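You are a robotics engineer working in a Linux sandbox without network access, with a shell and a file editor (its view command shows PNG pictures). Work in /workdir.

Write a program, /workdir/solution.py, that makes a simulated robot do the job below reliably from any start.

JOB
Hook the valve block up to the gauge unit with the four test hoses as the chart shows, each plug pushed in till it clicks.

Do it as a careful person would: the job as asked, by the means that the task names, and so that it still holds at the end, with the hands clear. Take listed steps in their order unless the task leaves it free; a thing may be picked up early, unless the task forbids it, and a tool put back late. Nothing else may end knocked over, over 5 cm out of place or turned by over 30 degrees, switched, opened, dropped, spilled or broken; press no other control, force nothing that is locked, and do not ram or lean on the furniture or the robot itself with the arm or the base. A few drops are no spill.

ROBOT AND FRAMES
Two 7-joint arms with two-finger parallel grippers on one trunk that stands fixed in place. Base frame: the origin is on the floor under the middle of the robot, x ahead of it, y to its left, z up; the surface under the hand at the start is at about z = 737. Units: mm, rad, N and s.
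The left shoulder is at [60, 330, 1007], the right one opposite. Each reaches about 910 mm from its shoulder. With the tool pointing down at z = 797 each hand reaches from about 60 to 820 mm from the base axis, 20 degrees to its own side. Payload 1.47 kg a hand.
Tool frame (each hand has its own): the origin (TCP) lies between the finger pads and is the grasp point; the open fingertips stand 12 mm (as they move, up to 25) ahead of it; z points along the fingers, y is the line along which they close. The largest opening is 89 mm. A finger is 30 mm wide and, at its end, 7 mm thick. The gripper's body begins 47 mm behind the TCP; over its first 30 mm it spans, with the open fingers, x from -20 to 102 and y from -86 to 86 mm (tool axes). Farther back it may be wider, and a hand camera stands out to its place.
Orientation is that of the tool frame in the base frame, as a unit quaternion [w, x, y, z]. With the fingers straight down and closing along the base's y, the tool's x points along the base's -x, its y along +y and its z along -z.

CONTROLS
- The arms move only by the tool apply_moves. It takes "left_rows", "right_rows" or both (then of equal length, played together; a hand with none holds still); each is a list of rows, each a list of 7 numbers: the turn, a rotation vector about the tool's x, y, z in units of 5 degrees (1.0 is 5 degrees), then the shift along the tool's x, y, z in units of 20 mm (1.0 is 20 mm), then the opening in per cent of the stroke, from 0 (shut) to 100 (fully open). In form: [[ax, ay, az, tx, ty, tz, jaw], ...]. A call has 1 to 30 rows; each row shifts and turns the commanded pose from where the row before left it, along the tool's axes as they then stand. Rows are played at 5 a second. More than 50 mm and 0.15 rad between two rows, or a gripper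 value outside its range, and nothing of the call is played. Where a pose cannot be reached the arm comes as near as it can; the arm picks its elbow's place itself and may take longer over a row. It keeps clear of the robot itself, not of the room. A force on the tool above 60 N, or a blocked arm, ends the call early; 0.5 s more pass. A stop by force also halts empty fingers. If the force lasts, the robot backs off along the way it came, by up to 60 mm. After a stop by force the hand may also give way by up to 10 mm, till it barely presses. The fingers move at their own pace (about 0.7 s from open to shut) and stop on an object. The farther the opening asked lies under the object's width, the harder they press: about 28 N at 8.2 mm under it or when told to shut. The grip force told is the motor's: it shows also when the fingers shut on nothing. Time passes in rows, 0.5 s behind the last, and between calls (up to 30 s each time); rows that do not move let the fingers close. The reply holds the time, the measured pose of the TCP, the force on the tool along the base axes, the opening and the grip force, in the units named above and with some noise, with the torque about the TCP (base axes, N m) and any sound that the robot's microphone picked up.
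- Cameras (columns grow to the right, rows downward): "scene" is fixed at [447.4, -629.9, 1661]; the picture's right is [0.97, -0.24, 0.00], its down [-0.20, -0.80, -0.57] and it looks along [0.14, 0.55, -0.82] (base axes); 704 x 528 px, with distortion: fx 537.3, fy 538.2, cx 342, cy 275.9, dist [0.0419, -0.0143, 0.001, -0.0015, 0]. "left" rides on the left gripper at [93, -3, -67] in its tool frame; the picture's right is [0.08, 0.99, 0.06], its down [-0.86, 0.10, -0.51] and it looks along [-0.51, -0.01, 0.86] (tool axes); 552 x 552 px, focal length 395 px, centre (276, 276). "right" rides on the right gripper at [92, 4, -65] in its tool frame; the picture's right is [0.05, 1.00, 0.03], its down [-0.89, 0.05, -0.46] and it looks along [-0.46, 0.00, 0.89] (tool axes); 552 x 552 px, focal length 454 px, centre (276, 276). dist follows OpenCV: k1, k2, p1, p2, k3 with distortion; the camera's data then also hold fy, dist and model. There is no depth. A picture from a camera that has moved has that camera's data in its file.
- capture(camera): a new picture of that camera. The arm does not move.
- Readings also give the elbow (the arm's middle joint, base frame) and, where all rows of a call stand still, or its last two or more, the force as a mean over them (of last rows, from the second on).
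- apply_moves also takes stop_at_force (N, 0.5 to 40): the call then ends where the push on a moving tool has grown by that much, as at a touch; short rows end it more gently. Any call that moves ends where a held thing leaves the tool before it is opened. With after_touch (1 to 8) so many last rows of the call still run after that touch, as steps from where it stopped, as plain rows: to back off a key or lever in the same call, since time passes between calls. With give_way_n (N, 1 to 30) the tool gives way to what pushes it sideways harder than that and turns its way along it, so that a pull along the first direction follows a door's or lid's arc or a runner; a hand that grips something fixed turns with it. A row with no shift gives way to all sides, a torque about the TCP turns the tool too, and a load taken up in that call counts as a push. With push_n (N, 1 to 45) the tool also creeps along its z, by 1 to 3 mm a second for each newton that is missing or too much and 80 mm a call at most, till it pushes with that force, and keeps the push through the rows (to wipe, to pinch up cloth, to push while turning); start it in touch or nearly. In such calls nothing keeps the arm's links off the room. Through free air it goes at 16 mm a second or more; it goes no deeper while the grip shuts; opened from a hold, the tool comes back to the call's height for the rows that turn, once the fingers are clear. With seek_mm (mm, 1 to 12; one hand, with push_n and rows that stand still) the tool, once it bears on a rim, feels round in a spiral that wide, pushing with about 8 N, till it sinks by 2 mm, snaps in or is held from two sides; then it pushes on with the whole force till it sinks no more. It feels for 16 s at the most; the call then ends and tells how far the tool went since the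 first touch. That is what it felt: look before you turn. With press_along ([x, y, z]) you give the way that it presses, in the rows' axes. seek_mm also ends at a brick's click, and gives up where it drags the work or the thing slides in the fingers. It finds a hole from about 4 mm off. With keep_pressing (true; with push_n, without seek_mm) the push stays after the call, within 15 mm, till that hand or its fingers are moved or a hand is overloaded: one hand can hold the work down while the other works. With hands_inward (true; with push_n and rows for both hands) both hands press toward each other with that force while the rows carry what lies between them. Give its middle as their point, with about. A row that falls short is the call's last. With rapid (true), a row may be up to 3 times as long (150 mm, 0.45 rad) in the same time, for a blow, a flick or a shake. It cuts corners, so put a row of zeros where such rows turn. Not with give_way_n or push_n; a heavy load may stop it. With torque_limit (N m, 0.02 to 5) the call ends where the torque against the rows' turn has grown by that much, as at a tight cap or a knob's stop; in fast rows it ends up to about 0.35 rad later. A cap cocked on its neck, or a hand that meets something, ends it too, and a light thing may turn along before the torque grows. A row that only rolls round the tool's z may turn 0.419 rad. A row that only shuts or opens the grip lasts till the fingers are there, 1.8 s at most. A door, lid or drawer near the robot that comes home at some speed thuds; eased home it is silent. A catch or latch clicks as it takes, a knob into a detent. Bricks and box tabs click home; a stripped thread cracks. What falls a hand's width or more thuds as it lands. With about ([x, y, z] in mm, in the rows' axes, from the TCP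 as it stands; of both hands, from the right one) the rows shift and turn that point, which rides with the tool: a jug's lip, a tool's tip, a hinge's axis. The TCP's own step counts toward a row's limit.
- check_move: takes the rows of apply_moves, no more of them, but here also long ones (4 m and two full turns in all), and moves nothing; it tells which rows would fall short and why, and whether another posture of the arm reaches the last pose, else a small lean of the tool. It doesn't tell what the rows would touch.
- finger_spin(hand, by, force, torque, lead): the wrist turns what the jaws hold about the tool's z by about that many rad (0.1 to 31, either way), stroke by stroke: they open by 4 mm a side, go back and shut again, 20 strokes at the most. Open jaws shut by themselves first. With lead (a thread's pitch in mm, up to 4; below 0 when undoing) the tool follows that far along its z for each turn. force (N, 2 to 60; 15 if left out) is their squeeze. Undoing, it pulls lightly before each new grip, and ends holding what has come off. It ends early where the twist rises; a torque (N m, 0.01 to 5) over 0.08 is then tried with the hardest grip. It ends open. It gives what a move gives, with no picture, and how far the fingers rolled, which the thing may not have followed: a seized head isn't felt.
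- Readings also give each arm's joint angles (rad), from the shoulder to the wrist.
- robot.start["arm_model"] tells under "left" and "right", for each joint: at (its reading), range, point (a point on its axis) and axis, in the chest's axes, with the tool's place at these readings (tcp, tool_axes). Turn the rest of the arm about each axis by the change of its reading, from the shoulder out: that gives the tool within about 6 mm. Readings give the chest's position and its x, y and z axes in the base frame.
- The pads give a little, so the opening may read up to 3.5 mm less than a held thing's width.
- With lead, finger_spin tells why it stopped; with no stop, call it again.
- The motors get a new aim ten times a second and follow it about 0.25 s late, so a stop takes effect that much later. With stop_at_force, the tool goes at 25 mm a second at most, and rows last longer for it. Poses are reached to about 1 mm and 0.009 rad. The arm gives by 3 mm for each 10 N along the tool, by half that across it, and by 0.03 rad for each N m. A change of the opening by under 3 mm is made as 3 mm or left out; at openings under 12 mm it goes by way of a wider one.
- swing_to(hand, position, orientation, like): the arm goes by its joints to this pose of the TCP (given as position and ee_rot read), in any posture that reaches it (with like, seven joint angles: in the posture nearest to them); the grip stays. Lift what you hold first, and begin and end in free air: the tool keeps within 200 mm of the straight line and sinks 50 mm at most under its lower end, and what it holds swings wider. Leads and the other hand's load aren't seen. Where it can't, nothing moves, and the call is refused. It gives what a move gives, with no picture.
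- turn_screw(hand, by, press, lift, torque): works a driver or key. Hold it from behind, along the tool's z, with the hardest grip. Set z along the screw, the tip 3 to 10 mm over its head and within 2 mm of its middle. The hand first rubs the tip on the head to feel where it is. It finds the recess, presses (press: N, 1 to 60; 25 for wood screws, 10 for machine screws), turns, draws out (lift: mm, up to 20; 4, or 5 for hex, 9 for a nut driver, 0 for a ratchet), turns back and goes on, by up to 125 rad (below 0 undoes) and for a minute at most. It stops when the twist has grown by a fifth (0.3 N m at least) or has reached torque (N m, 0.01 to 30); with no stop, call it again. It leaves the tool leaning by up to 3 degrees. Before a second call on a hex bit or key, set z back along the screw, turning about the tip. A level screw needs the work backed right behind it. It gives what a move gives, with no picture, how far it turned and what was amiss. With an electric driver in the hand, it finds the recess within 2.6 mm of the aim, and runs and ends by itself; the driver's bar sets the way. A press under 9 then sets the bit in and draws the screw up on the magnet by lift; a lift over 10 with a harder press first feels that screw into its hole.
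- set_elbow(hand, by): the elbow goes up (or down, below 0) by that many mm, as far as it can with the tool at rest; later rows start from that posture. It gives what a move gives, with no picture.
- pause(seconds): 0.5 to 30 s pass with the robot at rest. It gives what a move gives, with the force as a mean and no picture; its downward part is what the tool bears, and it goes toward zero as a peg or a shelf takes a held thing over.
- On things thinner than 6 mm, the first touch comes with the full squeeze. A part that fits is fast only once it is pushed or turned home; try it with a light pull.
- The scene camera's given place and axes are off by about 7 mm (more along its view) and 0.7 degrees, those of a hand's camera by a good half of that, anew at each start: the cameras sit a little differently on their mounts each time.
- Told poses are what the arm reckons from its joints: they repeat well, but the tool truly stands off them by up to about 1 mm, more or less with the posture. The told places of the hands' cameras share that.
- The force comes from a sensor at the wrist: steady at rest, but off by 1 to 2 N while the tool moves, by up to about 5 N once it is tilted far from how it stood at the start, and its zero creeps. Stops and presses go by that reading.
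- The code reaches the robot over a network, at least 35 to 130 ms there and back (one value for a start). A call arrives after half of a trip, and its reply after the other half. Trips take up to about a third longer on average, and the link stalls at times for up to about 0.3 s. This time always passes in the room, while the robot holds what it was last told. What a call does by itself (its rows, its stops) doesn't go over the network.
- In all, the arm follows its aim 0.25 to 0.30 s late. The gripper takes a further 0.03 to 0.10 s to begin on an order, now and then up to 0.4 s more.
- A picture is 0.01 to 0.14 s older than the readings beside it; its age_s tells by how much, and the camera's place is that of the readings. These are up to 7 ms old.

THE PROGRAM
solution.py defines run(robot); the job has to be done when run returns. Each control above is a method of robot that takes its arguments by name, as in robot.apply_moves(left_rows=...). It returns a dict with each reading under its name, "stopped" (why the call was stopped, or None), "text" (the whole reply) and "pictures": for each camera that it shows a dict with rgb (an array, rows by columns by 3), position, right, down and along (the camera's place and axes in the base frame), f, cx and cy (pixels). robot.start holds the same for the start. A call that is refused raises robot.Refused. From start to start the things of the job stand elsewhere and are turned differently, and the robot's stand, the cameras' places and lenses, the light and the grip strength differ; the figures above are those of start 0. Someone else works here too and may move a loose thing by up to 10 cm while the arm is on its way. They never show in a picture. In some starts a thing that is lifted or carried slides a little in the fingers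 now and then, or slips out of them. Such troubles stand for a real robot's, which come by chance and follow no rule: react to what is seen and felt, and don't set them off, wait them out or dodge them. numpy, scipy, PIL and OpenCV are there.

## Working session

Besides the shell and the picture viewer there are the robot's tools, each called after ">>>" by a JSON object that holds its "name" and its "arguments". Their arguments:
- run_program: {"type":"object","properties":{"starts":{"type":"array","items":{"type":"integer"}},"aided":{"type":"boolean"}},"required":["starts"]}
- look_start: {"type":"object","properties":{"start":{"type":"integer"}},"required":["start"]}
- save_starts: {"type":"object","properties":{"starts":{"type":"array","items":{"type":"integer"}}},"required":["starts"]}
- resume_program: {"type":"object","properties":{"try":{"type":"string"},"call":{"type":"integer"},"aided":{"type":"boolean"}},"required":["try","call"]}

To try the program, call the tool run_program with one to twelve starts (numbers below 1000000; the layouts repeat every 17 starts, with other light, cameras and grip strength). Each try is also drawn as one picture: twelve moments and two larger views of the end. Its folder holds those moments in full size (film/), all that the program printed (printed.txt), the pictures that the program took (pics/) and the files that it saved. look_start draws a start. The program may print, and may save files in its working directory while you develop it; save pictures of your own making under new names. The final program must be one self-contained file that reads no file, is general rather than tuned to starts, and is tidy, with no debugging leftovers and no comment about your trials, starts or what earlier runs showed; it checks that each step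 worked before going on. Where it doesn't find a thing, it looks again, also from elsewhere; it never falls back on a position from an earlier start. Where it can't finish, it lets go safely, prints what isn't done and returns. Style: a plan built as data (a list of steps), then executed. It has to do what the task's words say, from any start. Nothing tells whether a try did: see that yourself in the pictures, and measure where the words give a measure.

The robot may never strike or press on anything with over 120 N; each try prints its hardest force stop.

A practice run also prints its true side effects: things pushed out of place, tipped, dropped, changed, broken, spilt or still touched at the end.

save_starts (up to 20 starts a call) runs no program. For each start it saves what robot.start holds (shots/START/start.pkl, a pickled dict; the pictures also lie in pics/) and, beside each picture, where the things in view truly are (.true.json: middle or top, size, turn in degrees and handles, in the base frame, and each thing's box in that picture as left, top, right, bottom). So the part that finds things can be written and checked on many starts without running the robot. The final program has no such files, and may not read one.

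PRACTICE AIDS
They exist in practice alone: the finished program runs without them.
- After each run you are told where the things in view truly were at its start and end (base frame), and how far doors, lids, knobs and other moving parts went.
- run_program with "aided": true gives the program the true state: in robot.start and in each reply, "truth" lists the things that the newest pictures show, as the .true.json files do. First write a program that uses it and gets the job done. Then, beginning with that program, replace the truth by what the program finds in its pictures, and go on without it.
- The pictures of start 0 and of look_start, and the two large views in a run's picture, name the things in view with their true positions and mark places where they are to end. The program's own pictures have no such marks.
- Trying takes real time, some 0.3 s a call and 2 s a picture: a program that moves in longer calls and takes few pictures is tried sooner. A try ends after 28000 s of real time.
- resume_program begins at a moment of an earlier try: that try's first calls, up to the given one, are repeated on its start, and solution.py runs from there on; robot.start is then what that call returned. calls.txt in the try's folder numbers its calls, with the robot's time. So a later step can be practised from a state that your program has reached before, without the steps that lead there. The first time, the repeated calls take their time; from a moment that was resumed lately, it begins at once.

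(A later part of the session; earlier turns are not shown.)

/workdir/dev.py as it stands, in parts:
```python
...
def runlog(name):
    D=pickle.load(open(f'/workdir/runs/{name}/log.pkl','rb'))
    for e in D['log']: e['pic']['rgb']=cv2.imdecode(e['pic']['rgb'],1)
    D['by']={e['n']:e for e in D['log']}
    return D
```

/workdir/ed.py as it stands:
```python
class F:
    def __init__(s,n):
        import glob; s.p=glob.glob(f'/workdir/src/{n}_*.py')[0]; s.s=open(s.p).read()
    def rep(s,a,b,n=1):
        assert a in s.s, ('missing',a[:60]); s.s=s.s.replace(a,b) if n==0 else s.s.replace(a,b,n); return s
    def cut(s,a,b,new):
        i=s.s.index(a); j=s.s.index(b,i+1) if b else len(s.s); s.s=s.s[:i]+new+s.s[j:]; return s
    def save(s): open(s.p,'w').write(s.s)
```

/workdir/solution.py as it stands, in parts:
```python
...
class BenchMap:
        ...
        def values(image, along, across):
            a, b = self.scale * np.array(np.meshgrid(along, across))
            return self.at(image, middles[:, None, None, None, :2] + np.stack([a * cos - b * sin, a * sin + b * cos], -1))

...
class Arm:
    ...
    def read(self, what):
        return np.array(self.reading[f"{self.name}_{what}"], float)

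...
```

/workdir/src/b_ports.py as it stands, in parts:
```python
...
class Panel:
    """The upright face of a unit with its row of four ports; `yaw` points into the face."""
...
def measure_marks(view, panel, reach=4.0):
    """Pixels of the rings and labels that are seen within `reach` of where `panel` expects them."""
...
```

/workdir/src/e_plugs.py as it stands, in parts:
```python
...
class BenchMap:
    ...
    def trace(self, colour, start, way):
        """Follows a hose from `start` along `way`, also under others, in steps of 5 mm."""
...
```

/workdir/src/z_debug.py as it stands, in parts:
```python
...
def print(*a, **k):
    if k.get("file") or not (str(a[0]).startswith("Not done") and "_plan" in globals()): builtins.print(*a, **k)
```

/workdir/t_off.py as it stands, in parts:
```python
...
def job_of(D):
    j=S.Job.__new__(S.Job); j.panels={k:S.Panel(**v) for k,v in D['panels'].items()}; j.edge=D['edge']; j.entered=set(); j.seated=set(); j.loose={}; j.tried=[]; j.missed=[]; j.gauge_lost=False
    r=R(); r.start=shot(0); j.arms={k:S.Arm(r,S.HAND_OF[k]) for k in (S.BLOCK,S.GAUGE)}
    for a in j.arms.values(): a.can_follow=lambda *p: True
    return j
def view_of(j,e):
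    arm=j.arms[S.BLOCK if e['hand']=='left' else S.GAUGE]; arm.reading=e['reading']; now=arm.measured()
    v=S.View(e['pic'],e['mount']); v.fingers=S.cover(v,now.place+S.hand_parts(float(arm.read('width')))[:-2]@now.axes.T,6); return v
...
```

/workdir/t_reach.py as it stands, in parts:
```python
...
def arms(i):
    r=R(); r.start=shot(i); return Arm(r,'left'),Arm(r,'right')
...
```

```bash
cd /workdir && cat src/c_chart.py src/d_shapes.py src/g_grips.py
```

```text
# ---------------------------------------------------------------- chart

def tints(rgb):
    """How strongly each pixel of a white-balanced image is red, green and blue (0 for grey)."""
    red, green, blue = np.moveaxis(rgb, -1, 0)
    level = rgb.max(-1) + 0.12
    return {"red": (red - np.maximum(green, blue) - 1.5 * np.abs(green - blue)) / level,
            "green": 1.5 * (green - np.maximum(red, blue)) / level,
            "blue": (blue - np.maximum(0.6 * red + 0.4 * green, 2.0 * green - blue)) / level}


def chart_bars(tint):
    """The left and right ends of the long, thin, nearly level stripes of a tint."""
    count, labels, stats, _ = cv2.connectedComponentsWithStats((tint > 0.25).astype(np.uint8))
    bars = []
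    for number in range(1, count):
        width, area = stats[number, cv2.CC_STAT_WIDTH], stats[number, cv2.CC_STAT_AREA]
        if width > 120 and 0.03 < area / width ** 2 < 0.12:
            rows, columns = np.nonzero(labels == number)
            line = np.polyfit(columns, rows, 1)
            bars.append(np.array([[x, np.polyval(line, x)] for x in np.percentile(columns, [0.4, 99.6])]))
    return bars


def glyph(patch):
    """The bright character in the middle of a patch, brought to a common size."""
    low, high = np.percentile(patch, [25, 97])
    ink = np.clip((patch - low) / (high - low + 1e-6), 0, 1)
    labels, count = ndimage.label(ink > 0.5)
    rows, columns = patch.shape
    inner = labels[rows // 5:-rows // 5, columns // 5:-columns // 5]
    if not inner.any():
        return np.zeros(400)
    ys, xs = np.nonzero(labels == 1 + np.argmax(np.bincount(inner.ravel(), minlength=count + 1)[1:]))
    u, v = np.meshgrid(*[np.linspace(-2.1, 2.1, 20)] * 2)
    shape = sample_pixels(ink, np.dstack([xs.mean() + u * xs.std(), ys.mean() + v * ys.std()]))
    shape = cv2.GaussianBlur(shape, (0, 0), 0.8).ravel()
    return (shape - shape.mean()) / (np.linalg.norm(shape - shape.mean()) + 1e-6)


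def label_glyphs(view, panel):
    grey = view.rgb.mean(-1)
    return [glyph(-view.sample(panel.patch(panel.label(i), 7.5, 7.0, 0.25), grey)) for i in range(4)]


def find_chart(view):
    """The chart's rows as {colour: (glyph at the valve block, glyph at the gauge unit)}, or None."""
    image = view.sample(plane_grid(view.origin + 480 * AHEAD - 40 * UP, -LEFT, -UP, 360, 230, 1.0))
    grey = image.mean(-1)
    paper = np.median(image[130:330, 220:500].reshape(-1, 3), axis=0)
    stripes = tints(cv2.GaussianBlur(image / paper.astype(np.float32), (0, 0), 1.0))
    u, v = flat_grid(1.3, 1.3, 0.04)
    reach = np.maximum(np.abs(u), np.abs(v))
    best, chart = 0.25, None
    for bars in itertools.product(*(chart_bars(stripes[colour]) for colour in COLOURS[:3])):
        order = np.argsort([bar[:, 1].mean() for bar in bars])
        for rows in itertools.combinations(range(4), 3):
            ends = np.array([[side, row] for row in rows for side in (0.0, 1.0)])
            warp = cv2.findHomography(ends, np.concatenate([bars[i] for i in order]))[0]
            if warp is None:
                continue
            badges = [[sample_pixels(grey, cv2.perspectiveTransform(np.dstack([x + 0.102 * u, row + 0.46 * v]), warp))
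                       for x in (-0.102, 1.102)] for row in range(4)]
            contrast = min(1 - badge[(reach > 0.72) & (reach < 0.88)].mean() / badge[side * u > 1.15].mean()
                           for pair in badges for side, badge in zip((-1, 1), pair))
            if contrast > best:
                colours = {row: COLOURS[i] for row, i in zip(rows, order)}
                best = contrast
                chart = {colours.get(row, "white"): [glyph(badge[11:-11, 11:-11]) for badge in badges[row]]
                         for row in range(4)}
    return chart


def match_chart(chart, labels):
    """{(colour, unit): port number}, by matching the chart's characters with the ports' labels."""
    wiring = {}
    for column, kind in enumerate((BLOCK, GAUGE)):
        likeness = np.array([[chart[colour][column] @ label for label in labels[kind]] for colour in COLOURS])
        rows, ports = linear_sum_assignment(-likeness)
        if likeness[rows, ports].min() < 0.7:
            return None
        wiring.update({(COLOURS[row], kind): int(port) for row, port in zip(rows, ports)})
    return wiring


# ---------------------------------------------------------------- shapes of the hands and the units

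@dataclass
class Pose:
    """A pose of the TCP; see tool_axes for its angles."""
    place: np.ndarray
    yaw: float = 0.0
    pitch: float = 0.0
    roll: float = 0.0

    @property
    def angles(self):
        return np.array([self.yaw, self.pitch, self.roll])

    @property
    def axes(self):
        return tool_axes(self.yaw, self.pitch, self.roll)

    def moved(self, shift):
        return replace(self, place=self.place + shift)


def poses_along(path, step, turn):
    """The poses after the first along a path, at most `step` mm and `turn` degrees apart."""
    poses = []
    for a, b in zip(path, path[1:]):
        count = max(1, np.ceil(np.linalg.norm(b.place - a.place) / step), np.ceil(np.abs(b.angles - a.angles).sum() / turn))
        poses += [Pose(a.place + share * (b.place - a.place), *(a.angles + share * (b.angles - a.angles)))
                  for share in np.arange(1, count + 1) / count]
    return poses


def fingertip(opening):
    """How far the fingertips stand ahead of the TCP; the linkage draws them back as it opens."""
    return np.sqrt(55.0 ** 2 - (opening / 2 - 8.9) ** 2) - 30.0


def hand_parts(opening):
    """Convex parts of a hand in tool axes, each given by two facing rectangles of corners."""
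    def rectangle(xs, ys, z):
        return [(x, y, z) for x in xs for y in ys]

    def box(xs, ys, zs):
        return rectangle(xs, ys, zs[0]) + rectangle(xs, ys, zs[1])

    inner, tip, knuckle = opening / 2, fingertip(opening), 56 + 0.34 * opening
    finger = [box((-15, 15), (inner, inner + 7), (tip, tip - 11)),
              box((-16, 16), (inner, inner + 13), (tip - 11, tip - 40)),
              box((-16, 16), (inner, inner + 18), (tip - 40, -47)),
              rectangle((-6, 6), (inner + 8, inner + 19), tip - 44) + rectangle((-6, 6), (40, knuckle), -48),
              rectangle((-6, 6), (40, knuckle), -48) + rectangle((-6, 6), (40, 54), -75)]
    body = [rectangle((-21, 29), (-53, 53), -47) + rectangle((-37, 37), (-47, 47), -158),
            box((-57, -30), (-17, 17), (-87, -123)),
            box((-38, 38), (-38, 45), (-158, -290)),
            [(x, y, z) for x, z in ((99, -68), (75, -82), (112, -90), (88, -104)) for y in (-15, 15)],
            [(x, y, z) for x, z in ((80, -87), (85, -96), (34, -120), (37, -131)) for y in (-6, 6)]]
    finger = np.array(finger, float)
    return np.concatenate([finger, finger * [1, -1, 1], np.array(body, float)])


@functools.lru_cache(maxsize=None)
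def hand_points(opening, spacing=9.0):
    """Points on the surface of a hand, in tool axes."""
    points = []
    for part in hand_parts(opening):
        corners = part.reshape(2, 2, 2, 3)
        sizes = [np.linalg.norm(np.diff(corners, axis=axis), axis=-1).max() for axis in range(3)]
        shares = [np.linspace([1, 0], [0, 1], int(np.ceil(size / spacing)) + 1) for size in sizes]
        solid = np.einsum("ai,bj,ck,ijkd->abcd", *shares, corners)
        skin = np.ones(solid.shape[:3], bool)
        skin[1:-1, 1:-1, 1:-1] = False
        points.append(solid[skin])
    return np.concatenate(points)


@dataclass
class Box:
    """An upright box; `low` and `high` are its bounds (inward, leftward, up) from `origin`."""
    origin: np.ndarray
    yaw: float
    low: np.ndarray
    high: np.ndarray

    @property
    def axes(self):
        return np.array([heading(self.yaw), heading(self.yaw + 90), UP]).T

    def corners(self):
        return self.origin + np.array(list(itertools.product(*zip(self.low, self.high)))) @ self.axes.T

    def distance(self, points):
        local = (points - self.origin) @ self.axes
        outside = np.maximum(self.low - local, local - self.high)
        return np.linalg.norm(np.maximum(outside, 0), axis=-1) + np.minimum(outside.max(-1), 0)


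UNIT_BOXES = {BLOCK: [((0, -100, 0), (92, 100, 74)), ((17, -100, 74), (75, 100, 124))],
              GAUGE: [((0, -150, 0), (85, 150, 143)), ((-6, -142, 75), (0, 142, 141))]}


def unit_boxes(panel):
    foot = np.append(panel.middle[:2], panel.bench)
    return [Box(foot, panel.yaw, panel.scale * np.array(low), panel.scale * np.array(high))
            for low, high in UNIT_BOXES[panel.kind]]


def clearance(boxes, poses, opening):
    """The least distance between the boxes and a hand at any of the poses."""
    points = np.concatenate([pose.place + hand_points(round(opening)) @ pose.axes.T for pose in poses])
    return min(box.distance(points).min() for box in boxes)


def cover(view, solids, margin):
    """The pixels that convex solids, each given by its corners, take up in a picture."""
    mask = np.zeros(view.rgb.shape[:2], np.uint8)
    for corners in solids:
        edges = np.concatenate([np.linspace(a, b, 12) for a, b in itertools.combinations(corners, 2)])
        edges = edges[(edges - view.origin) @ view.axes[:, 2] > 15]
        if len(edges):
            cv2.fillConvexPoly(mask, cv2.convexHull(np.round(view.project(edges)).astype(np.int32)), 1)
    return cv2.dilate(mask, np.ones((2 * margin + 1,) * 2, np.uint8)) > 0


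# ---------------------------------------------------------------- grips

PLUG_PITCH = 9.0
PLAIN_GRIP = 80.0


@dataclass
class Grip:
    """A way to take a plug, or its hose at `behind` mm from it. Only a `direct` grip serves to push the plug in.

    `hoist` holds the poses that then draw up an end which hangs over the bench's edge.
    """
    pose: Pose
    opening: float
    point: np.ndarray
    behind: float
    direct: bool
    cost: float
    hoist: tuple = ()

    @property
    def on_hose(self):
        return self.behind > SLEEVE

    def above(self, height):
        return lifted(self.pose, height)


def lifted(pose, height):
    """A pose drawn up and, if the hand is rolled, a little toward the side that it leans to."""
    return pose.moved(height * unit(UP - tool_axes(pose.yaw, 0, pose.roll)[:, 2]))


def held_by(plug, pose):
    """A plug's pose in the tool's axes."""
    return replace(plug, middle=(plug.middle - pose.place) @ pose.axes, axis=plug.axis @ pose.axes)


def carried(held, pose):
    """A held plug's pose in the base frame."""
    return replace(held, middle=pose.place + pose.axes @ held.middle, axis=pose.axes @ held.axis)


def pinch_pose(point, height, yaw, pitch, roll, opening, overlap=None):
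    """The pose with the fingers on either side of a point and their lowest corner `height` below it."""
    corner = np.array([15.0 if pitch >= 0 else -15.0, 0.0, fingertip(opening)])
    depth = (height - (opening / 2 + 7) * abs(np.sin(np.radians(roll)))) / np.cos(np.radians(roll))
    if overlap is None:
        overlap = np.sign(corner[0]) * min(15.0, 0.5 * depth / max(np.tan(np.radians(abs(pitch))), 0.01))
    place = point - overlap * heading(yaw) + depth * tool_axes(yaw, 0, roll)[:, 2]
    return Pose(place - tool_axes(yaw, pitch, roll) @ corner, yaw, pitch, roll)


def plug_grips(arm, plug, bench, scale):
    """Grips on a plug: the direct ones, and others that only serve to lay it somewhere better."""
    radius, yaw = PLUG_RADIUS * scale, yaw_of(plug.axis)
    height = np.clip(plug.middle[2] - bench, radius, radius + 4)
    for spare, tightness in ((13.0, 0.0), (6.5, 8.0)):
        opening = 2 * radius + spare
        if -35 < arm.side * arm.wrist_yaw(yaw) < 215:
            pose = pinch_pose(plug.middle, height, arm.wrist_yaw(yaw), PLUG_PITCH, 0, opening, 31 - SLEEVE / 2 * scale)
            yield Grip(pose, opening, plug.middle, 0.0, True, tightness)
    for behind, flip, skew, pitch, roll in itertools.product(
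            (0.0, 8.0, -16.0), (0, 180), (0, -20, 20, -35, 35, -48, 48), (0, 14, -14, 28), (0, -7, 7, -13, 13)):
        point = plug.middle - behind * scale * plug.axis
        opening = 2 * radius + 8 + 26 * abs(np.sin(np.radians(skew)))
        if (opening / 2 + 7) * abs(np.sin(np.radians(roll))) < radius - 2.0:
            pose = pinch_pose(point, height, arm.wrist_yaw(yaw + flip + skew), pitch, roll, opening)
            cost = 45 + 0.6 * abs(behind) + 0.02 * flip + 0.8 * abs(skew) + 0.3 * abs(pitch) + 0.15 * roll ** 2
            yield Grip(pose, opening, point, behind, False, cost)


def hose_grips(arm, hose, bench, scale):
    """Grips along a hose that was traced from its plug on, to pull the plug into the open."""
    for number in range(2, min(len(hose) - 2, 70), 3):
        point = np.append(hose[number, :2], bench + HOSE_RADIUS * scale)
        yaw, behind = yaw_of(hose[number - 2] - hose[number + 2]), TAIL * scale + 5.0 * number
        for flip, (skew, pitch) in itertools.product((0, 180), ((0, 0), (0, 14), (25, 22), (-25, 22), (42, 32), (-42, 32))):
            opening = 18.0 + 0.15 * abs(skew)
            pose = pinch_pose(point, HOSE_RADIUS * scale, arm.wrist_yaw(yaw + flip + skew), pitch, 0, opening)
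            yield Grip(pose, opening, point, behind, False, 80 + 0.25 * behind + 0.02 * flip + 0.6 * pitch + 0.4 * abs(skew))


def hoisting(grip, brink):
    """The grip with a way to draw its hose up from just beyond the brink, where the plug can't hook under the bench."""
    out = grip.pose.moved((brink.middle + 25 * brink.axis - grip.point) * [1, 1, 0])
    top = out.moved(min(grip.behind + 85, 380) * UP)
    return replace(grip, hoist=(out.moved(50 * UP), top, top.moved(-80 * brink.axis)))


def crowding(grip, bench_map, clutter):
    """The area of other hoses that lies under or between the fingers."""
    tips = grip.pose.place + grip.pose.axes[:, 2] * fingertip(grip.opening)
    patch = plane_grid(tips, heading(grip.pose.yaw), heading(grip.pose.yaw + 90), 16, grip.opening / 2 + 8, 2.0)
    return 4.0 * bench_map.at(clutter, patch).sum()


def dragged(end, start, goal, length):
    """Where the end of a hose comes to lie when a point `length` from it is pulled from start to goal."""
    for point in np.linspace(start, goal, 16):
        gap = np.linalg.norm(end - point)
        if gap > length:
            end = point + (end - point) * length / gap
    return end


def burial(panel, port, point):
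    """How likely the hose from a port is to come to lie over a point on the bench (0 to 1)."""
    offset = point - panel.port(port)
    depth = max(-offset @ panel.inward, 0.0)
    return float(np.exp(-0.5 * (offset @ panel.rightward / (28 + 0.2 * depth)) ** 2 - (depth / 220) ** 2))
```

```bash
cd /workdir && cat src/e_plugs.py
```

```text
# ---------------------------------------------------------------- hoses and plugs

SURE_PLUG, LIKELY_PLUG = 0.84, 0.62


@dataclass
class Plug:
    """`middle` is the middle of the coloured sleeve; `axis` points toward the nipple."""
    colour: str
    middle: np.ndarray
    axis: np.ndarray
    score: float = 0.0


def membership(strength, least):
    """1 on a thing and 0 off it, with the edge where its strength has fallen to a half."""
    peak = cv2.dilate(cv2.GaussianBlur(strength.astype(np.float32), (0, 0), 1.0), np.ones((5, 5), np.uint8))
    return np.clip(2.5 * strength / np.maximum(peak, least) - 0.7, 0, 1)


class BenchMap:
    """A picture laid flat at the plugs' height, a millimetre to the pixel, as one map per hose colour."""

    def __init__(self, view, hidden, middle, half_size, scale):
        self.view, self.scale, self.found = view, scale, {}
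        self.grid = plane_grid(middle, AHEAD, LEFT, *half_size, 1.0)
        steep = unit(view.origin - self.grid)[..., 2] > 0.6
        self.valid = steep & view.shows(self.grid, 2) & (view.sample(self.grid, hidden) < 0.01)
        self.valid[[0, -1]] = self.valid[:, [0, -1]] = False
        if not self.valid.any():
            raise StepFailed("the picture does not show the bench")
        self.image = view.sample(self.grid)
        nearest = ndimage.distance_transform_edt(~self.valid, return_distances=False, return_indices=True)
        ground = cv2.medianBlur(self.image[tuple(nearest)].astype(np.uint8), 51).astype(np.float32) + 2
        cast = self.bench_colour(ground)
        ground /= cast
        level = ground.mean(-1, keepdims=True)
        self.level = level[..., 0]
        self.plain = self.valid & (np.ptp(ground / level, axis=-1) < 0.2) & (self.level > 0.25)
        balanced = (self.image + 2) / cast / np.maximum(level, 0.25)
        slope = ndimage.gaussian_gradient_magnitude(np.log(balanced.mean(-1)), 1.0)
        self.edges = np.clip(slope / 0.08, 0, 1) * self.valid
        # Overexposed white takes on a tint when the picture's cast is taken out.
        not_white = np.clip((1.35 - balanced.min(-1)) / 0.25, 0, 1)
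        self.maps = {colour: membership(tint, 0.3) * not_white * self.plain for colour, tint in tints(balanced).items()}
        lighter = np.minimum(np.log(balanced.min(-1)), 0.3)
        sharp = cv2.dilate(self.edges, np.ones((15, 15), np.uint8)) > 0.45
        self.maps["white"] = membership(lighter, 0.2) * self.plain * sharp

    def bench_colour(self, ground):
        """The commonest colour, which is the bench's."""
        pixels = ground[self.valid][::37]
        chroma = pixels / pixels.sum(-1, keepdims=True)
        votes = cKDTree(chroma).query_ball_point(chroma[::20], 0.015, return_length=True)
        return np.median(pixels[np.linalg.norm(chroma - chroma[20 * np.argmax(votes)], axis=1) < 0.02], axis=0)

    def at(self, image, points):
        pixels = np.atleast_2d(points[..., :2] - self.grid[0, 0, :2])
        return sample_pixels(image, pixels.reshape(len(pixels), -1, 2)).reshape(points.shape[:-1])

    def plugs(self, colour):
        """The plugs of one colour, best first."""
        if colour in self.found:
            return self.found[colour]
        thick = cv2.GaussianBlur(self.maps[colour].astype(np.float32), (0, 0), 5.0 * self.scale)
        peaks = np.argwhere((thick > 0.5) & (thick == ndimage.maximum_filter(thick, 11)))
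        peaks = sorted(map(tuple, peaks), key=lambda peak: -thick[peak])[:25]
        kept = self.found[colour] = []
        for plug in sorted((self.match_plug(colour, self.grid[peak]) for peak in peaks), key=lambda plug: -plug.score):
            if all(np.linalg.norm(plug.middle - other.middle) > 14 for other in kept):
                kept.append(plug)
        return kept

    def match_plug(self, colour, near):
        """The best fit of a plug near a point: a sleeve with a nut ahead of it and a hose behind it."""
        middles = plane_grid(near, AHEAD, LEFT, 7.5, 7.5, 1.5).reshape(-1, 3)
        yaws = np.arange(0.0, 360.0, 6.0)
        cos, sin = np.cos(np.radians(yaws))[:, None, None], np.sin(np.radians(yaws))[:, None, None]

        def values(image, along, across):
            a, b = self.scale * np.array(np.meshgrid(along, across))
            return self.at(image, middles[:, None, None, None, :2] + np.stack([a * cos - b * sin, a * sin + b * cos], -1))

        def mean(image, along, across):
            return values(image, along, across).mean((-1, -2))

        share, along, across = self.maps[colour], np.linspace(-10, 10, 7), [-5, -4, 0, 4, 5]
        sleeve = mean(share, along, across) - 0.7 * mean(share, along, [-11, -9.5, 9.5, 11])
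        sleeve -= 0.4 * mean(share, [-15.5, -18], [-7, -5.5, 5.5, 7]) + 0.3 * mean(share, [38, 42, 46], [-2, 0, 2])
        if colour != "white":
            sleeve -= 0.3 * mean(share, [15, 18], across)
        hose = values(share, [-26, -30, -36, -39, -42], [-3, 0, 3]).max(-2).mean(-1)
        metal = mean(self.edges, [14, 18, 22], [-7, -4, 4, 7]) + mean(self.edges, [26, 30], [-2.5, 2.5])
        score = 0.65 * sleeve + 0.15 * hose + 0.1 * metal
        i, j = np.unravel_index(np.argmax(score), score.shape)
        return Plug(colour, middles[i], heading(yaws[j]), float(score[i, j]))

    def trace(self, colour, start, way):
        """Follows a hose from `start` along `way`, also under others, in steps of 5 mm."""
        share = cv2.GaussianBlur(self.maps[colour].astype(np.float32), (0, 0), 1.2) * self.valid
        bends, ahead = np.arange(-40.0, 41.0, 4.0), np.array([4.0, 7.0, 10.0, 14.0, 18.0])
        points, yaw, seen = [start], yaw_of(way), 1
        while len(points) - seen < 6 and len(points) < HOSE_LENGTH * self.scale / 5:
            probes = points[-1] + np.array([heading(yaw + bend) for bend in bends])[:, None] * ahead[:, None]
            yaw += bends[np.argmax(self.at(share, probes).mean(-1) - 0.002 * np.abs(bends))]
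            points.append(points[-1] + 5 * heading(yaw))
            if self.at(share, points[-1]) > 0.35:
                seen = len(points)
        return np.array(points[:seen])

    def hose_of(self, plug):
        tail = self.view.project(plug.middle - TAIL * self.scale * plug.axis)
        return self.trace(plug.colour, self.view.meet(tail, self.grid[0, 0], UP), -plug.axis)

    def stroke(self, points, width):
        """The mask of a line through the points."""
        pixels = np.round(np.array(points)[:, :2] - self.grid[0, 0, :2]).astype(np.int32)
        return cv2.polylines(np.zeros(self.valid.shape, np.uint8), [pixels], False, 1, round(width)) > 0

    def clutter(self, plug, hose):
        """The mask of all hoses and plugs but for one plug and a stretch of its hose."""
        def body(of, extra):
            ends = [of.middle + reach * self.scale * of.axis for reach in (-16, 27)]
            return self.stroke(ends, 2 * PLUG_RADIUS * self.scale + extra)

        own = body(plug, 5) | self.stroke([plug.middle, *hose], 9)
        taken = np.zeros_like(own)
        for colour, share in self.maps.items():
            mask = ndimage.binary_opening(share > 0.6, np.ones((2, 2)))
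            for other in self.plugs(colour):
                mask |= body(other, 0) & (other.score > SURE_PLUG)
            # A plug's own metal parts look white.
            taken |= mask & ~own if colour in (plug.colour, "white") else mask
        return taken

    def right_edge(self, left_limit):
        """The bench's right edge as (point, yaw): the first long step into the dark, or None."""
        light = np.where(self.valid, np.log(self.image.mean(-1) + 8), np.nan).astype(np.float32)
        middle, yaws = self.grid.mean((0, 1)), np.arange(-6.0, 6.1, 1.0)
        lines = np.array([heading(yaw) for yaw in yaws])[:, None] * np.arange(-160.0, 161.0, 8.0)[:, None]
        best = None
        for y in np.arange(left_limit, self.grid[0, 0, 1] + 6, -2.0):
            point = np.array([middle[0], y, middle[2]])
            steps = self.at(light, point + lines + 4 * LEFT) - self.at(light, point + lines - 4 * LEFT)
            votes = np.sum(np.nan_to_num(steps) > 0.25, axis=1)
            if votes.max() > (best[0] if best else 16):
                best = votes.max(), point, yaws[np.argmax(votes)]
            if best and best[1][1] - y > 12:
                break
        return best and best[1:]


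def on_plug(view, middles, axes, scale, along, radius, angle):
    """Pixels of points on a plug, for many poses at once; the angle counts from the side facing the camera."""
    toward = view.origin - middles
    facing = unit(toward - axes * np.sum(toward * axes, -1, keepdims=True))
    along, radius, angle = (x[:, None] for x in np.broadcast_arrays(along, radius, angle))
    radial = np.cos(angle) * facing[:, None] + np.sin(angle) * np.cross(axes, facing)[:, None]
    return view.project(middles[:, None] + scale * (along * axes[:, None] + radius * radial))


def varied(plug, changes):
    """Middles and axes of a plug that is shifted along, across and up, then turned in yaw and pitch."""
    side = unit(np.cross(UP, plug.axis))
    frame = np.array([plug.axis, side, np.cross(plug.axis, side)])
    return plug.middle + changes[:, :3] @ frame, unit(plug.axis + np.tan(np.radians(changes[:, 3:])) @ frame[1:])


def best_pose(guess, spread, merit, start=np.zeros(5), reach=1.0):
    """The pose of highest merit about a guess that may be off by `spread` (see `varied`)."""
    random, change, scatter = np.random.default_rng(0), start, np.diag((reach * spread) ** 2)
    for blur in np.geomspace(1.0 + 3.0 * reach, 1.0, 9):
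        trials = random.multivariate_normal(change, scatter, 500)
        best = trials[np.argsort(0.005 * np.sum((trials / spread) ** 2, -1) - merit(*varied(guess, trials), blur))[:40]]
        change, scatter = best.mean(0), 1.6 * np.cov(best.T) + np.diag((0.02 * spread) ** 2)
    middles, axes = varied(guess, change[None])
    return Plug(guess.colour, middles[0], axes[0], float(merit(middles, axes, 1.5)[0]))


def fit_sleeve(view, guess, scale, spread):
    """Fits a plug that is seen from the side by the outline of its sleeve."""
    image = cv2.GaussianBlur(view.rgb.astype(np.float32), (0, 0), 0.7)
    line, arc, ones = np.linspace(2 - SLEEVE / 2, SLEEVE / 2 - 2, 11), np.linspace(-1, 1, 11), np.ones(11)
    along, angle = np.r_[line, line, ones * SLEEVE / 2, -ones * SLEEVE / 2], np.r_[1.55 * ones, -1.55 * ones, arc, arc]

    def merit(middles, axes, blur):
        points = on_plug(view, middles, axes, scale, along, PLUG_RADIUS, angle)
        sides = points.reshape(-1, 2, 2, 11, 2)
        outward = unit(sides - sides[:, :, ::-1]).reshape(points.shape)
        inside, outside = (sample_pixels(image, points + way * blur * outward) for way in (-1, 1))
        change = (inside - outside) / (inside.mean(-1) + outside.mean(-1) + 50)[..., None]
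        light = change.mean(-1)
        if guess.colour == "white":
            contrast = np.maximum(light, -0.5 * light)
        else:
            contrast = np.maximum(1.5 * (change[..., COLOURS.index(guess.colour)] - light) + 0.25 * np.abs(light), 0)
        return np.tanh(contrast / 0.12).mean(-1)

    return best_pose(guess, np.array(spread, float), merit)


# Circular edges that show on a plug from behind: (place along it, radius, half of the arc in rad, weight).
RIMS = ((33.0, 2.9, 0.6, 0.10), (12.0, 7.0, 1.0, 0.27), (-10.6, 7.0, 1.0, 0.14), (-11.3, 6.2, 0.9, 0.07),
        (-11.3, 4.1, 1.3, 0.14), (-22.0, 3.9, 1.5, 0.14), (-22.0, 2.4, 1.4, 0.14))


def fit_rims(view, guess, scale, spread):
    """Fits a plug that is seen from behind, between the fingers, by its circular edges."""
    image = np.log(cv2.GaussianBlur(view.rgb.astype(np.float32), (0, 0), 0.6) + 15)
    along, radius, arc, weight = np.repeat(RIMS, 9, axis=0).T
    angle = arc * np.tile(np.linspace(-1, 1, 9), len(RIMS))

    def merit(middles, axes, blur):
        points, further = (on_plug(view, middles, axes, scale, along, radius, angle + step) for step in (0, 0.02))
        across = blur * unit((further - points)[..., ::-1] * [1, -1])
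        change = sample_pixels(image, points + across) - sample_pixels(image, points - across)
        return np.tanh(2 * np.linalg.norm(change, axis=-1)) @ weight / 9

    spread = np.array(spread, float)
    trials = np.array(list(itertools.product([0], np.arange(-1.8, 1.9, 0.6), np.arange(-6, 6.1, 0.3), [0], np.arange(-24, 24.1, 0.8))))
    start = trials[np.argmax(merit(*varied(guess, trials), 1.0) - 0.002 * np.sum((trials / spread) ** 2, -1))]
    return best_pose(guess, spread, merit, start, 0.25)
```

```bash
cd /workdir && cat t_stats2.py | head -40; cat t_fol.py | head -20; grep -h "== sighted" runs/027_start20/trace.txt | head -3
```

```text
import sys,re,collections
for run in sys.argv[1:]:
    out=[]
    for l in open(f'runs/{run}/trace.txt'):
        m=re.search(r'>> connect \(# (\w)\w* (\w)',l)
        if m: out.append('| '+m[1]+m[2].upper())
        if '>> draw_out' in l: out.append('| DRAW')
        if '!! draw_out' in l: out.append('!'+l[-30:-3])
        if 'leant' in l: out.append('LEANT')
        m=re.search(r'== push \(?([-0-9.]+)',l)
        if m: out.append(f'{float(m[1]):.0f}')
        if 'heard: snap' in l: out.append('*')
        if '>> push_by' in l: out.append('S')
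        if '>> lay_down' in l: out.append('L' if re.search(r' b(-16|0|8) ',l) else 'H')
        if '>> finish' in l: out.append('FIN')
        if '>> free_hose' in l: out.append('FREE')
        if '>> gauge_tilted' in l: out.append('TILT')
        if 'sits_well False' in l: out.append('bad')
        if '!! connect' in l: out.append('!'+('slip' if 'slipped' in l else 'miss' if 'close on' in l else 'short' if 'short' in l else l[-30:-3]))
    print(run[-7:],' '.join(out).replace('* ','*'))
import sys; from t_off import *
ims=[]
for run,kind,a,b,first in (('028_start16',S.BLOCK,80,95,65),('028_start50',S.BLOCK,78,95,63),('028_start50',S.GAUGE,171,188,0),('028_start33',S.GAUGE,0,0,0),('028_start14',S.GAUGE,251,268,0),('028_start67',S.BLOCK,30,45,0)):
    D=runlog(run); j=job_of(D); j.wiring={('white',S.BLOCK):2,('white',S.GAUGE):0}
    if a==0:
        import re
        a=[int(re.match(r'\[(\d+)',l)[1]) for l in open(f'runs/{run}/trace.txt') if '>> connect (# white gauge' in l][0]; b=a+14
    es=[e for e in D['log'] if a<e['n']<=b and e['pic']['position'][2]>1100]
    def mk(e):
        v=view_of(j,e); mid=v.meet(v.middle,np.array([0,0,j.bench]),S.UP); return map_of(j,e,mid,310)
    if kind==S.GAUGE: j.entered={('white',S.BLOCK)}
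    else:
        t=[t for t in es[0]['truth'] if t['name']=='white hose plug' and t['centre'][0]>300][0]
        for e in D['log']:
            if e['hand']=='right' and b-35<e['n']<b and e['n']>31 and e['pic']['position'][2]>1100:
                for p in mk(e).plugs('white')[:1]:
                    if np.linalg.norm(p.middle-t['centre'])<20: j.loose['white',S.GAUGE]=p
    maps=[mk(e) for e in es]
    j.overviews=lambda k: iter(maps[-1:]); j.call=lambda k: j.arms[k]
    try:
[50] == sighted Panel([672.3 103.3 779.3] y2.2 s1.039)
[79] == sighted Panel([672.8 103.6 779. ] y2.2 s1.039)
[125] == sighted Panel([672.5 103.5 779. ] y2.2 s1.039)
```

```bash
cd /workdir && cat t_off.py; cat > t_marks.py <<'EOF'
import sys,re,glob; from t_off import *
for d in sorted(glob.glob('runs/027_start*'))+sorted(glob.glob('runs/026_start*')):
    run=d[5:]; D=runlog(run); j=job_of(D); out=[]
    for l in open(d+'/trace.txt'):
        m=re.match(r'\[(\d+)\] == sighted Panel\(\[(.*)\] y(\S+) s([\d.]+)',l)
        if m:
            e=D['by'][int(m[1])]; kind=S.BLOCK if e['hand']=='left' else S.GAUGE
            p=S.Panel(kind,np.array(m[2].split(),float),float(m[3]),float(m[4]))
            out.append(kind[0]+str(len(S.measure_marks(view_of(j,e),p,4.0))))
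    print(run,' '.join(out))
EOF
python3 t_marks.py
```

```text
import solution as S, dev, numpy as np, cv2
from dev import *
class R: pass
def job_of(D):
    j=S.Job.__new__(S.Job); j.panels={k:S.Panel(**v) for k,v in D['panels'].items()}; j.edge=D['edge']; j.entered=set(); j.seated=set(); j.loose={}; j.tried=[]; j.missed=[]; j.gauge_lost=False
    r=R(); r.start=shot(0); j.arms={k:S.Arm(r,S.HAND_OF[k]) for k in (S.BLOCK,S.GAUGE)}
    for a in j.arms.values(): a.can_follow=lambda *p: True
    return j
def view_of(j,e):
    arm=j.arms[S.BLOCK if e['hand']=='left' else S.GAUGE]; arm.reading=e['reading']; now=arm.measured()
    v=S.View(e['pic'],e['mount']); v.fingers=S.cover(v,now.place+S.hand_parts(float(arm.read('width')))[:-2]@now.axes.T,6); return v
def map_of(j,e,middle,half):
    v=view_of(j,e); hidden=v.fingers|S.cover(v,[b.corners() for b in j.unit_boxes()],1)
    return S.BenchMap(v,hidden,np.array([*middle[:2],j.bench+S.PLUG_RADIUS*j.scale]),(half,half),j.scale)
027_start20 v3 v2 v1 v0 g2 g1 g3 g3 g2
027_start22 v5 v1 v3 v0 g3 g3 g3 g2 g3
027_start24 v2 v3 v2 v1 g4 g2 g0 g1
027_start25 v1 v3 v3 v0 g0 g0 g0 g0 g1 g1 g0
027_start27 v3 v1 v1 v2 g2 g0 g0 g0 g1 g1
027_start29 v3 v3 v1 v0 g5 g4 g2 g2
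027_start30 v1 v2 v1 v0 g3 g4 g4 g3 g3
027_start31 v1 v2 v0 v0 g4 g3 g1
027_start33 v1 v1 v1 v1 v0 g2 g1 g0
027_start34 v1 v0 v1 v0 g3 g4 g4 g4 g3 g3
027_start35 v1 v3 v1 v1 g1 g1 g1 g0
027_start48 v2 v4 v0 v1 g0 g0 g0 g0 g0 g0 g0 g0 g0
026_start0 v2 v1 v1 v1 g1 g0 g0 g0 g0 g1 g0
026_start11 v2 v0 v3 v2 g2 g4 g4 g2
026_start13 v1 v2 v0 v0 v0 g5 g3 g3 g2
026_start15 v2 v0 v1 v0 g1 g1 g1 g1 g0 g0 g0
026_start2 v3 v1 v1 v2 v2 v1 v1 g2 g2 g2 g1 g4 g1 g3 g2 g2 g1 g0
026_start31 v1 v2 v0 v0 g3 g3 g3 g3 g3 g1
026_start4 v2 v1 v0 v0 g0 g0 g1 g0
026_start6 v2 v2 v1 v0 g1 g3 g3 g1
026_start7 v2 v1 v0 v0 g1 g0 g0 g0
026_start9 v2 v1 v0 v0 g1 g1 g1 g1 g1 g1 g1 g1 g1 g1 g2 g0
```

```bash
cd /workdir && cat > e18.py <<'EOF'
from ed import F
f = F('j')
f.rep('''ROUNDS = 3
''', '''ROUNDS, TIME_ALLOWED = 3, 3600.0
''')
f.rep('''    """Carries out the steps in turn; returns False if a vital one could not be done."""
    troubles = (StepFailed, job.robot.Refused)
''', '''    """Carries out the steps in turn; returns False if a vital one could not be done.

    A picture that shows too little to compute with fails its step like any other trouble.
    """
    troubles = (StepFailed, job.robot.Refused, ValueError, IndexError, cv2.error)
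''')
f.rep('''            if job.seated != wanted:
''', '''            if job.seated != wanted and job.time < TIME_ALLOWED:
''')
f.save()
f = F('h')
f.rep('''    def unit_boxes(self):''', '''    @property
    def time(self):
        return max(arm.reading["time_s"] for arm in self.arms.values())

    def unit_boxes(self):''')
f.save()
f = F('z')
f.rep('"_CAP", 1200', '"_CAP", 1400', 0)
f.save()
EOF
python3 e18.py; sed -i "s/>> gauge_tilted/>> at_gauge_edge/" t_stats2.py; ./build.sh && python3 -c "import ast;ast.parse(open('solution.py').read())"; cat build.sh; awk 'length>125{print FILENAME": "FNR": "length}' src/[a-j]_*.py
```

```text
#!/bin/bash
cd /workdir
if [ "$1" = final ]; then cat src/[a-y]_*.py > solution.py; else cat src/[a-y]_*.py $1 src/z_debug.py > solution.py; fi
python3 -m py_compile solution.py
src/e_plugs.py: 220: 135
src/h_workplace.py: 221: 129
src/i_job.py: 254: 134
src/i_job.py: 261: 127
src/i_job.py: 427: 134
```

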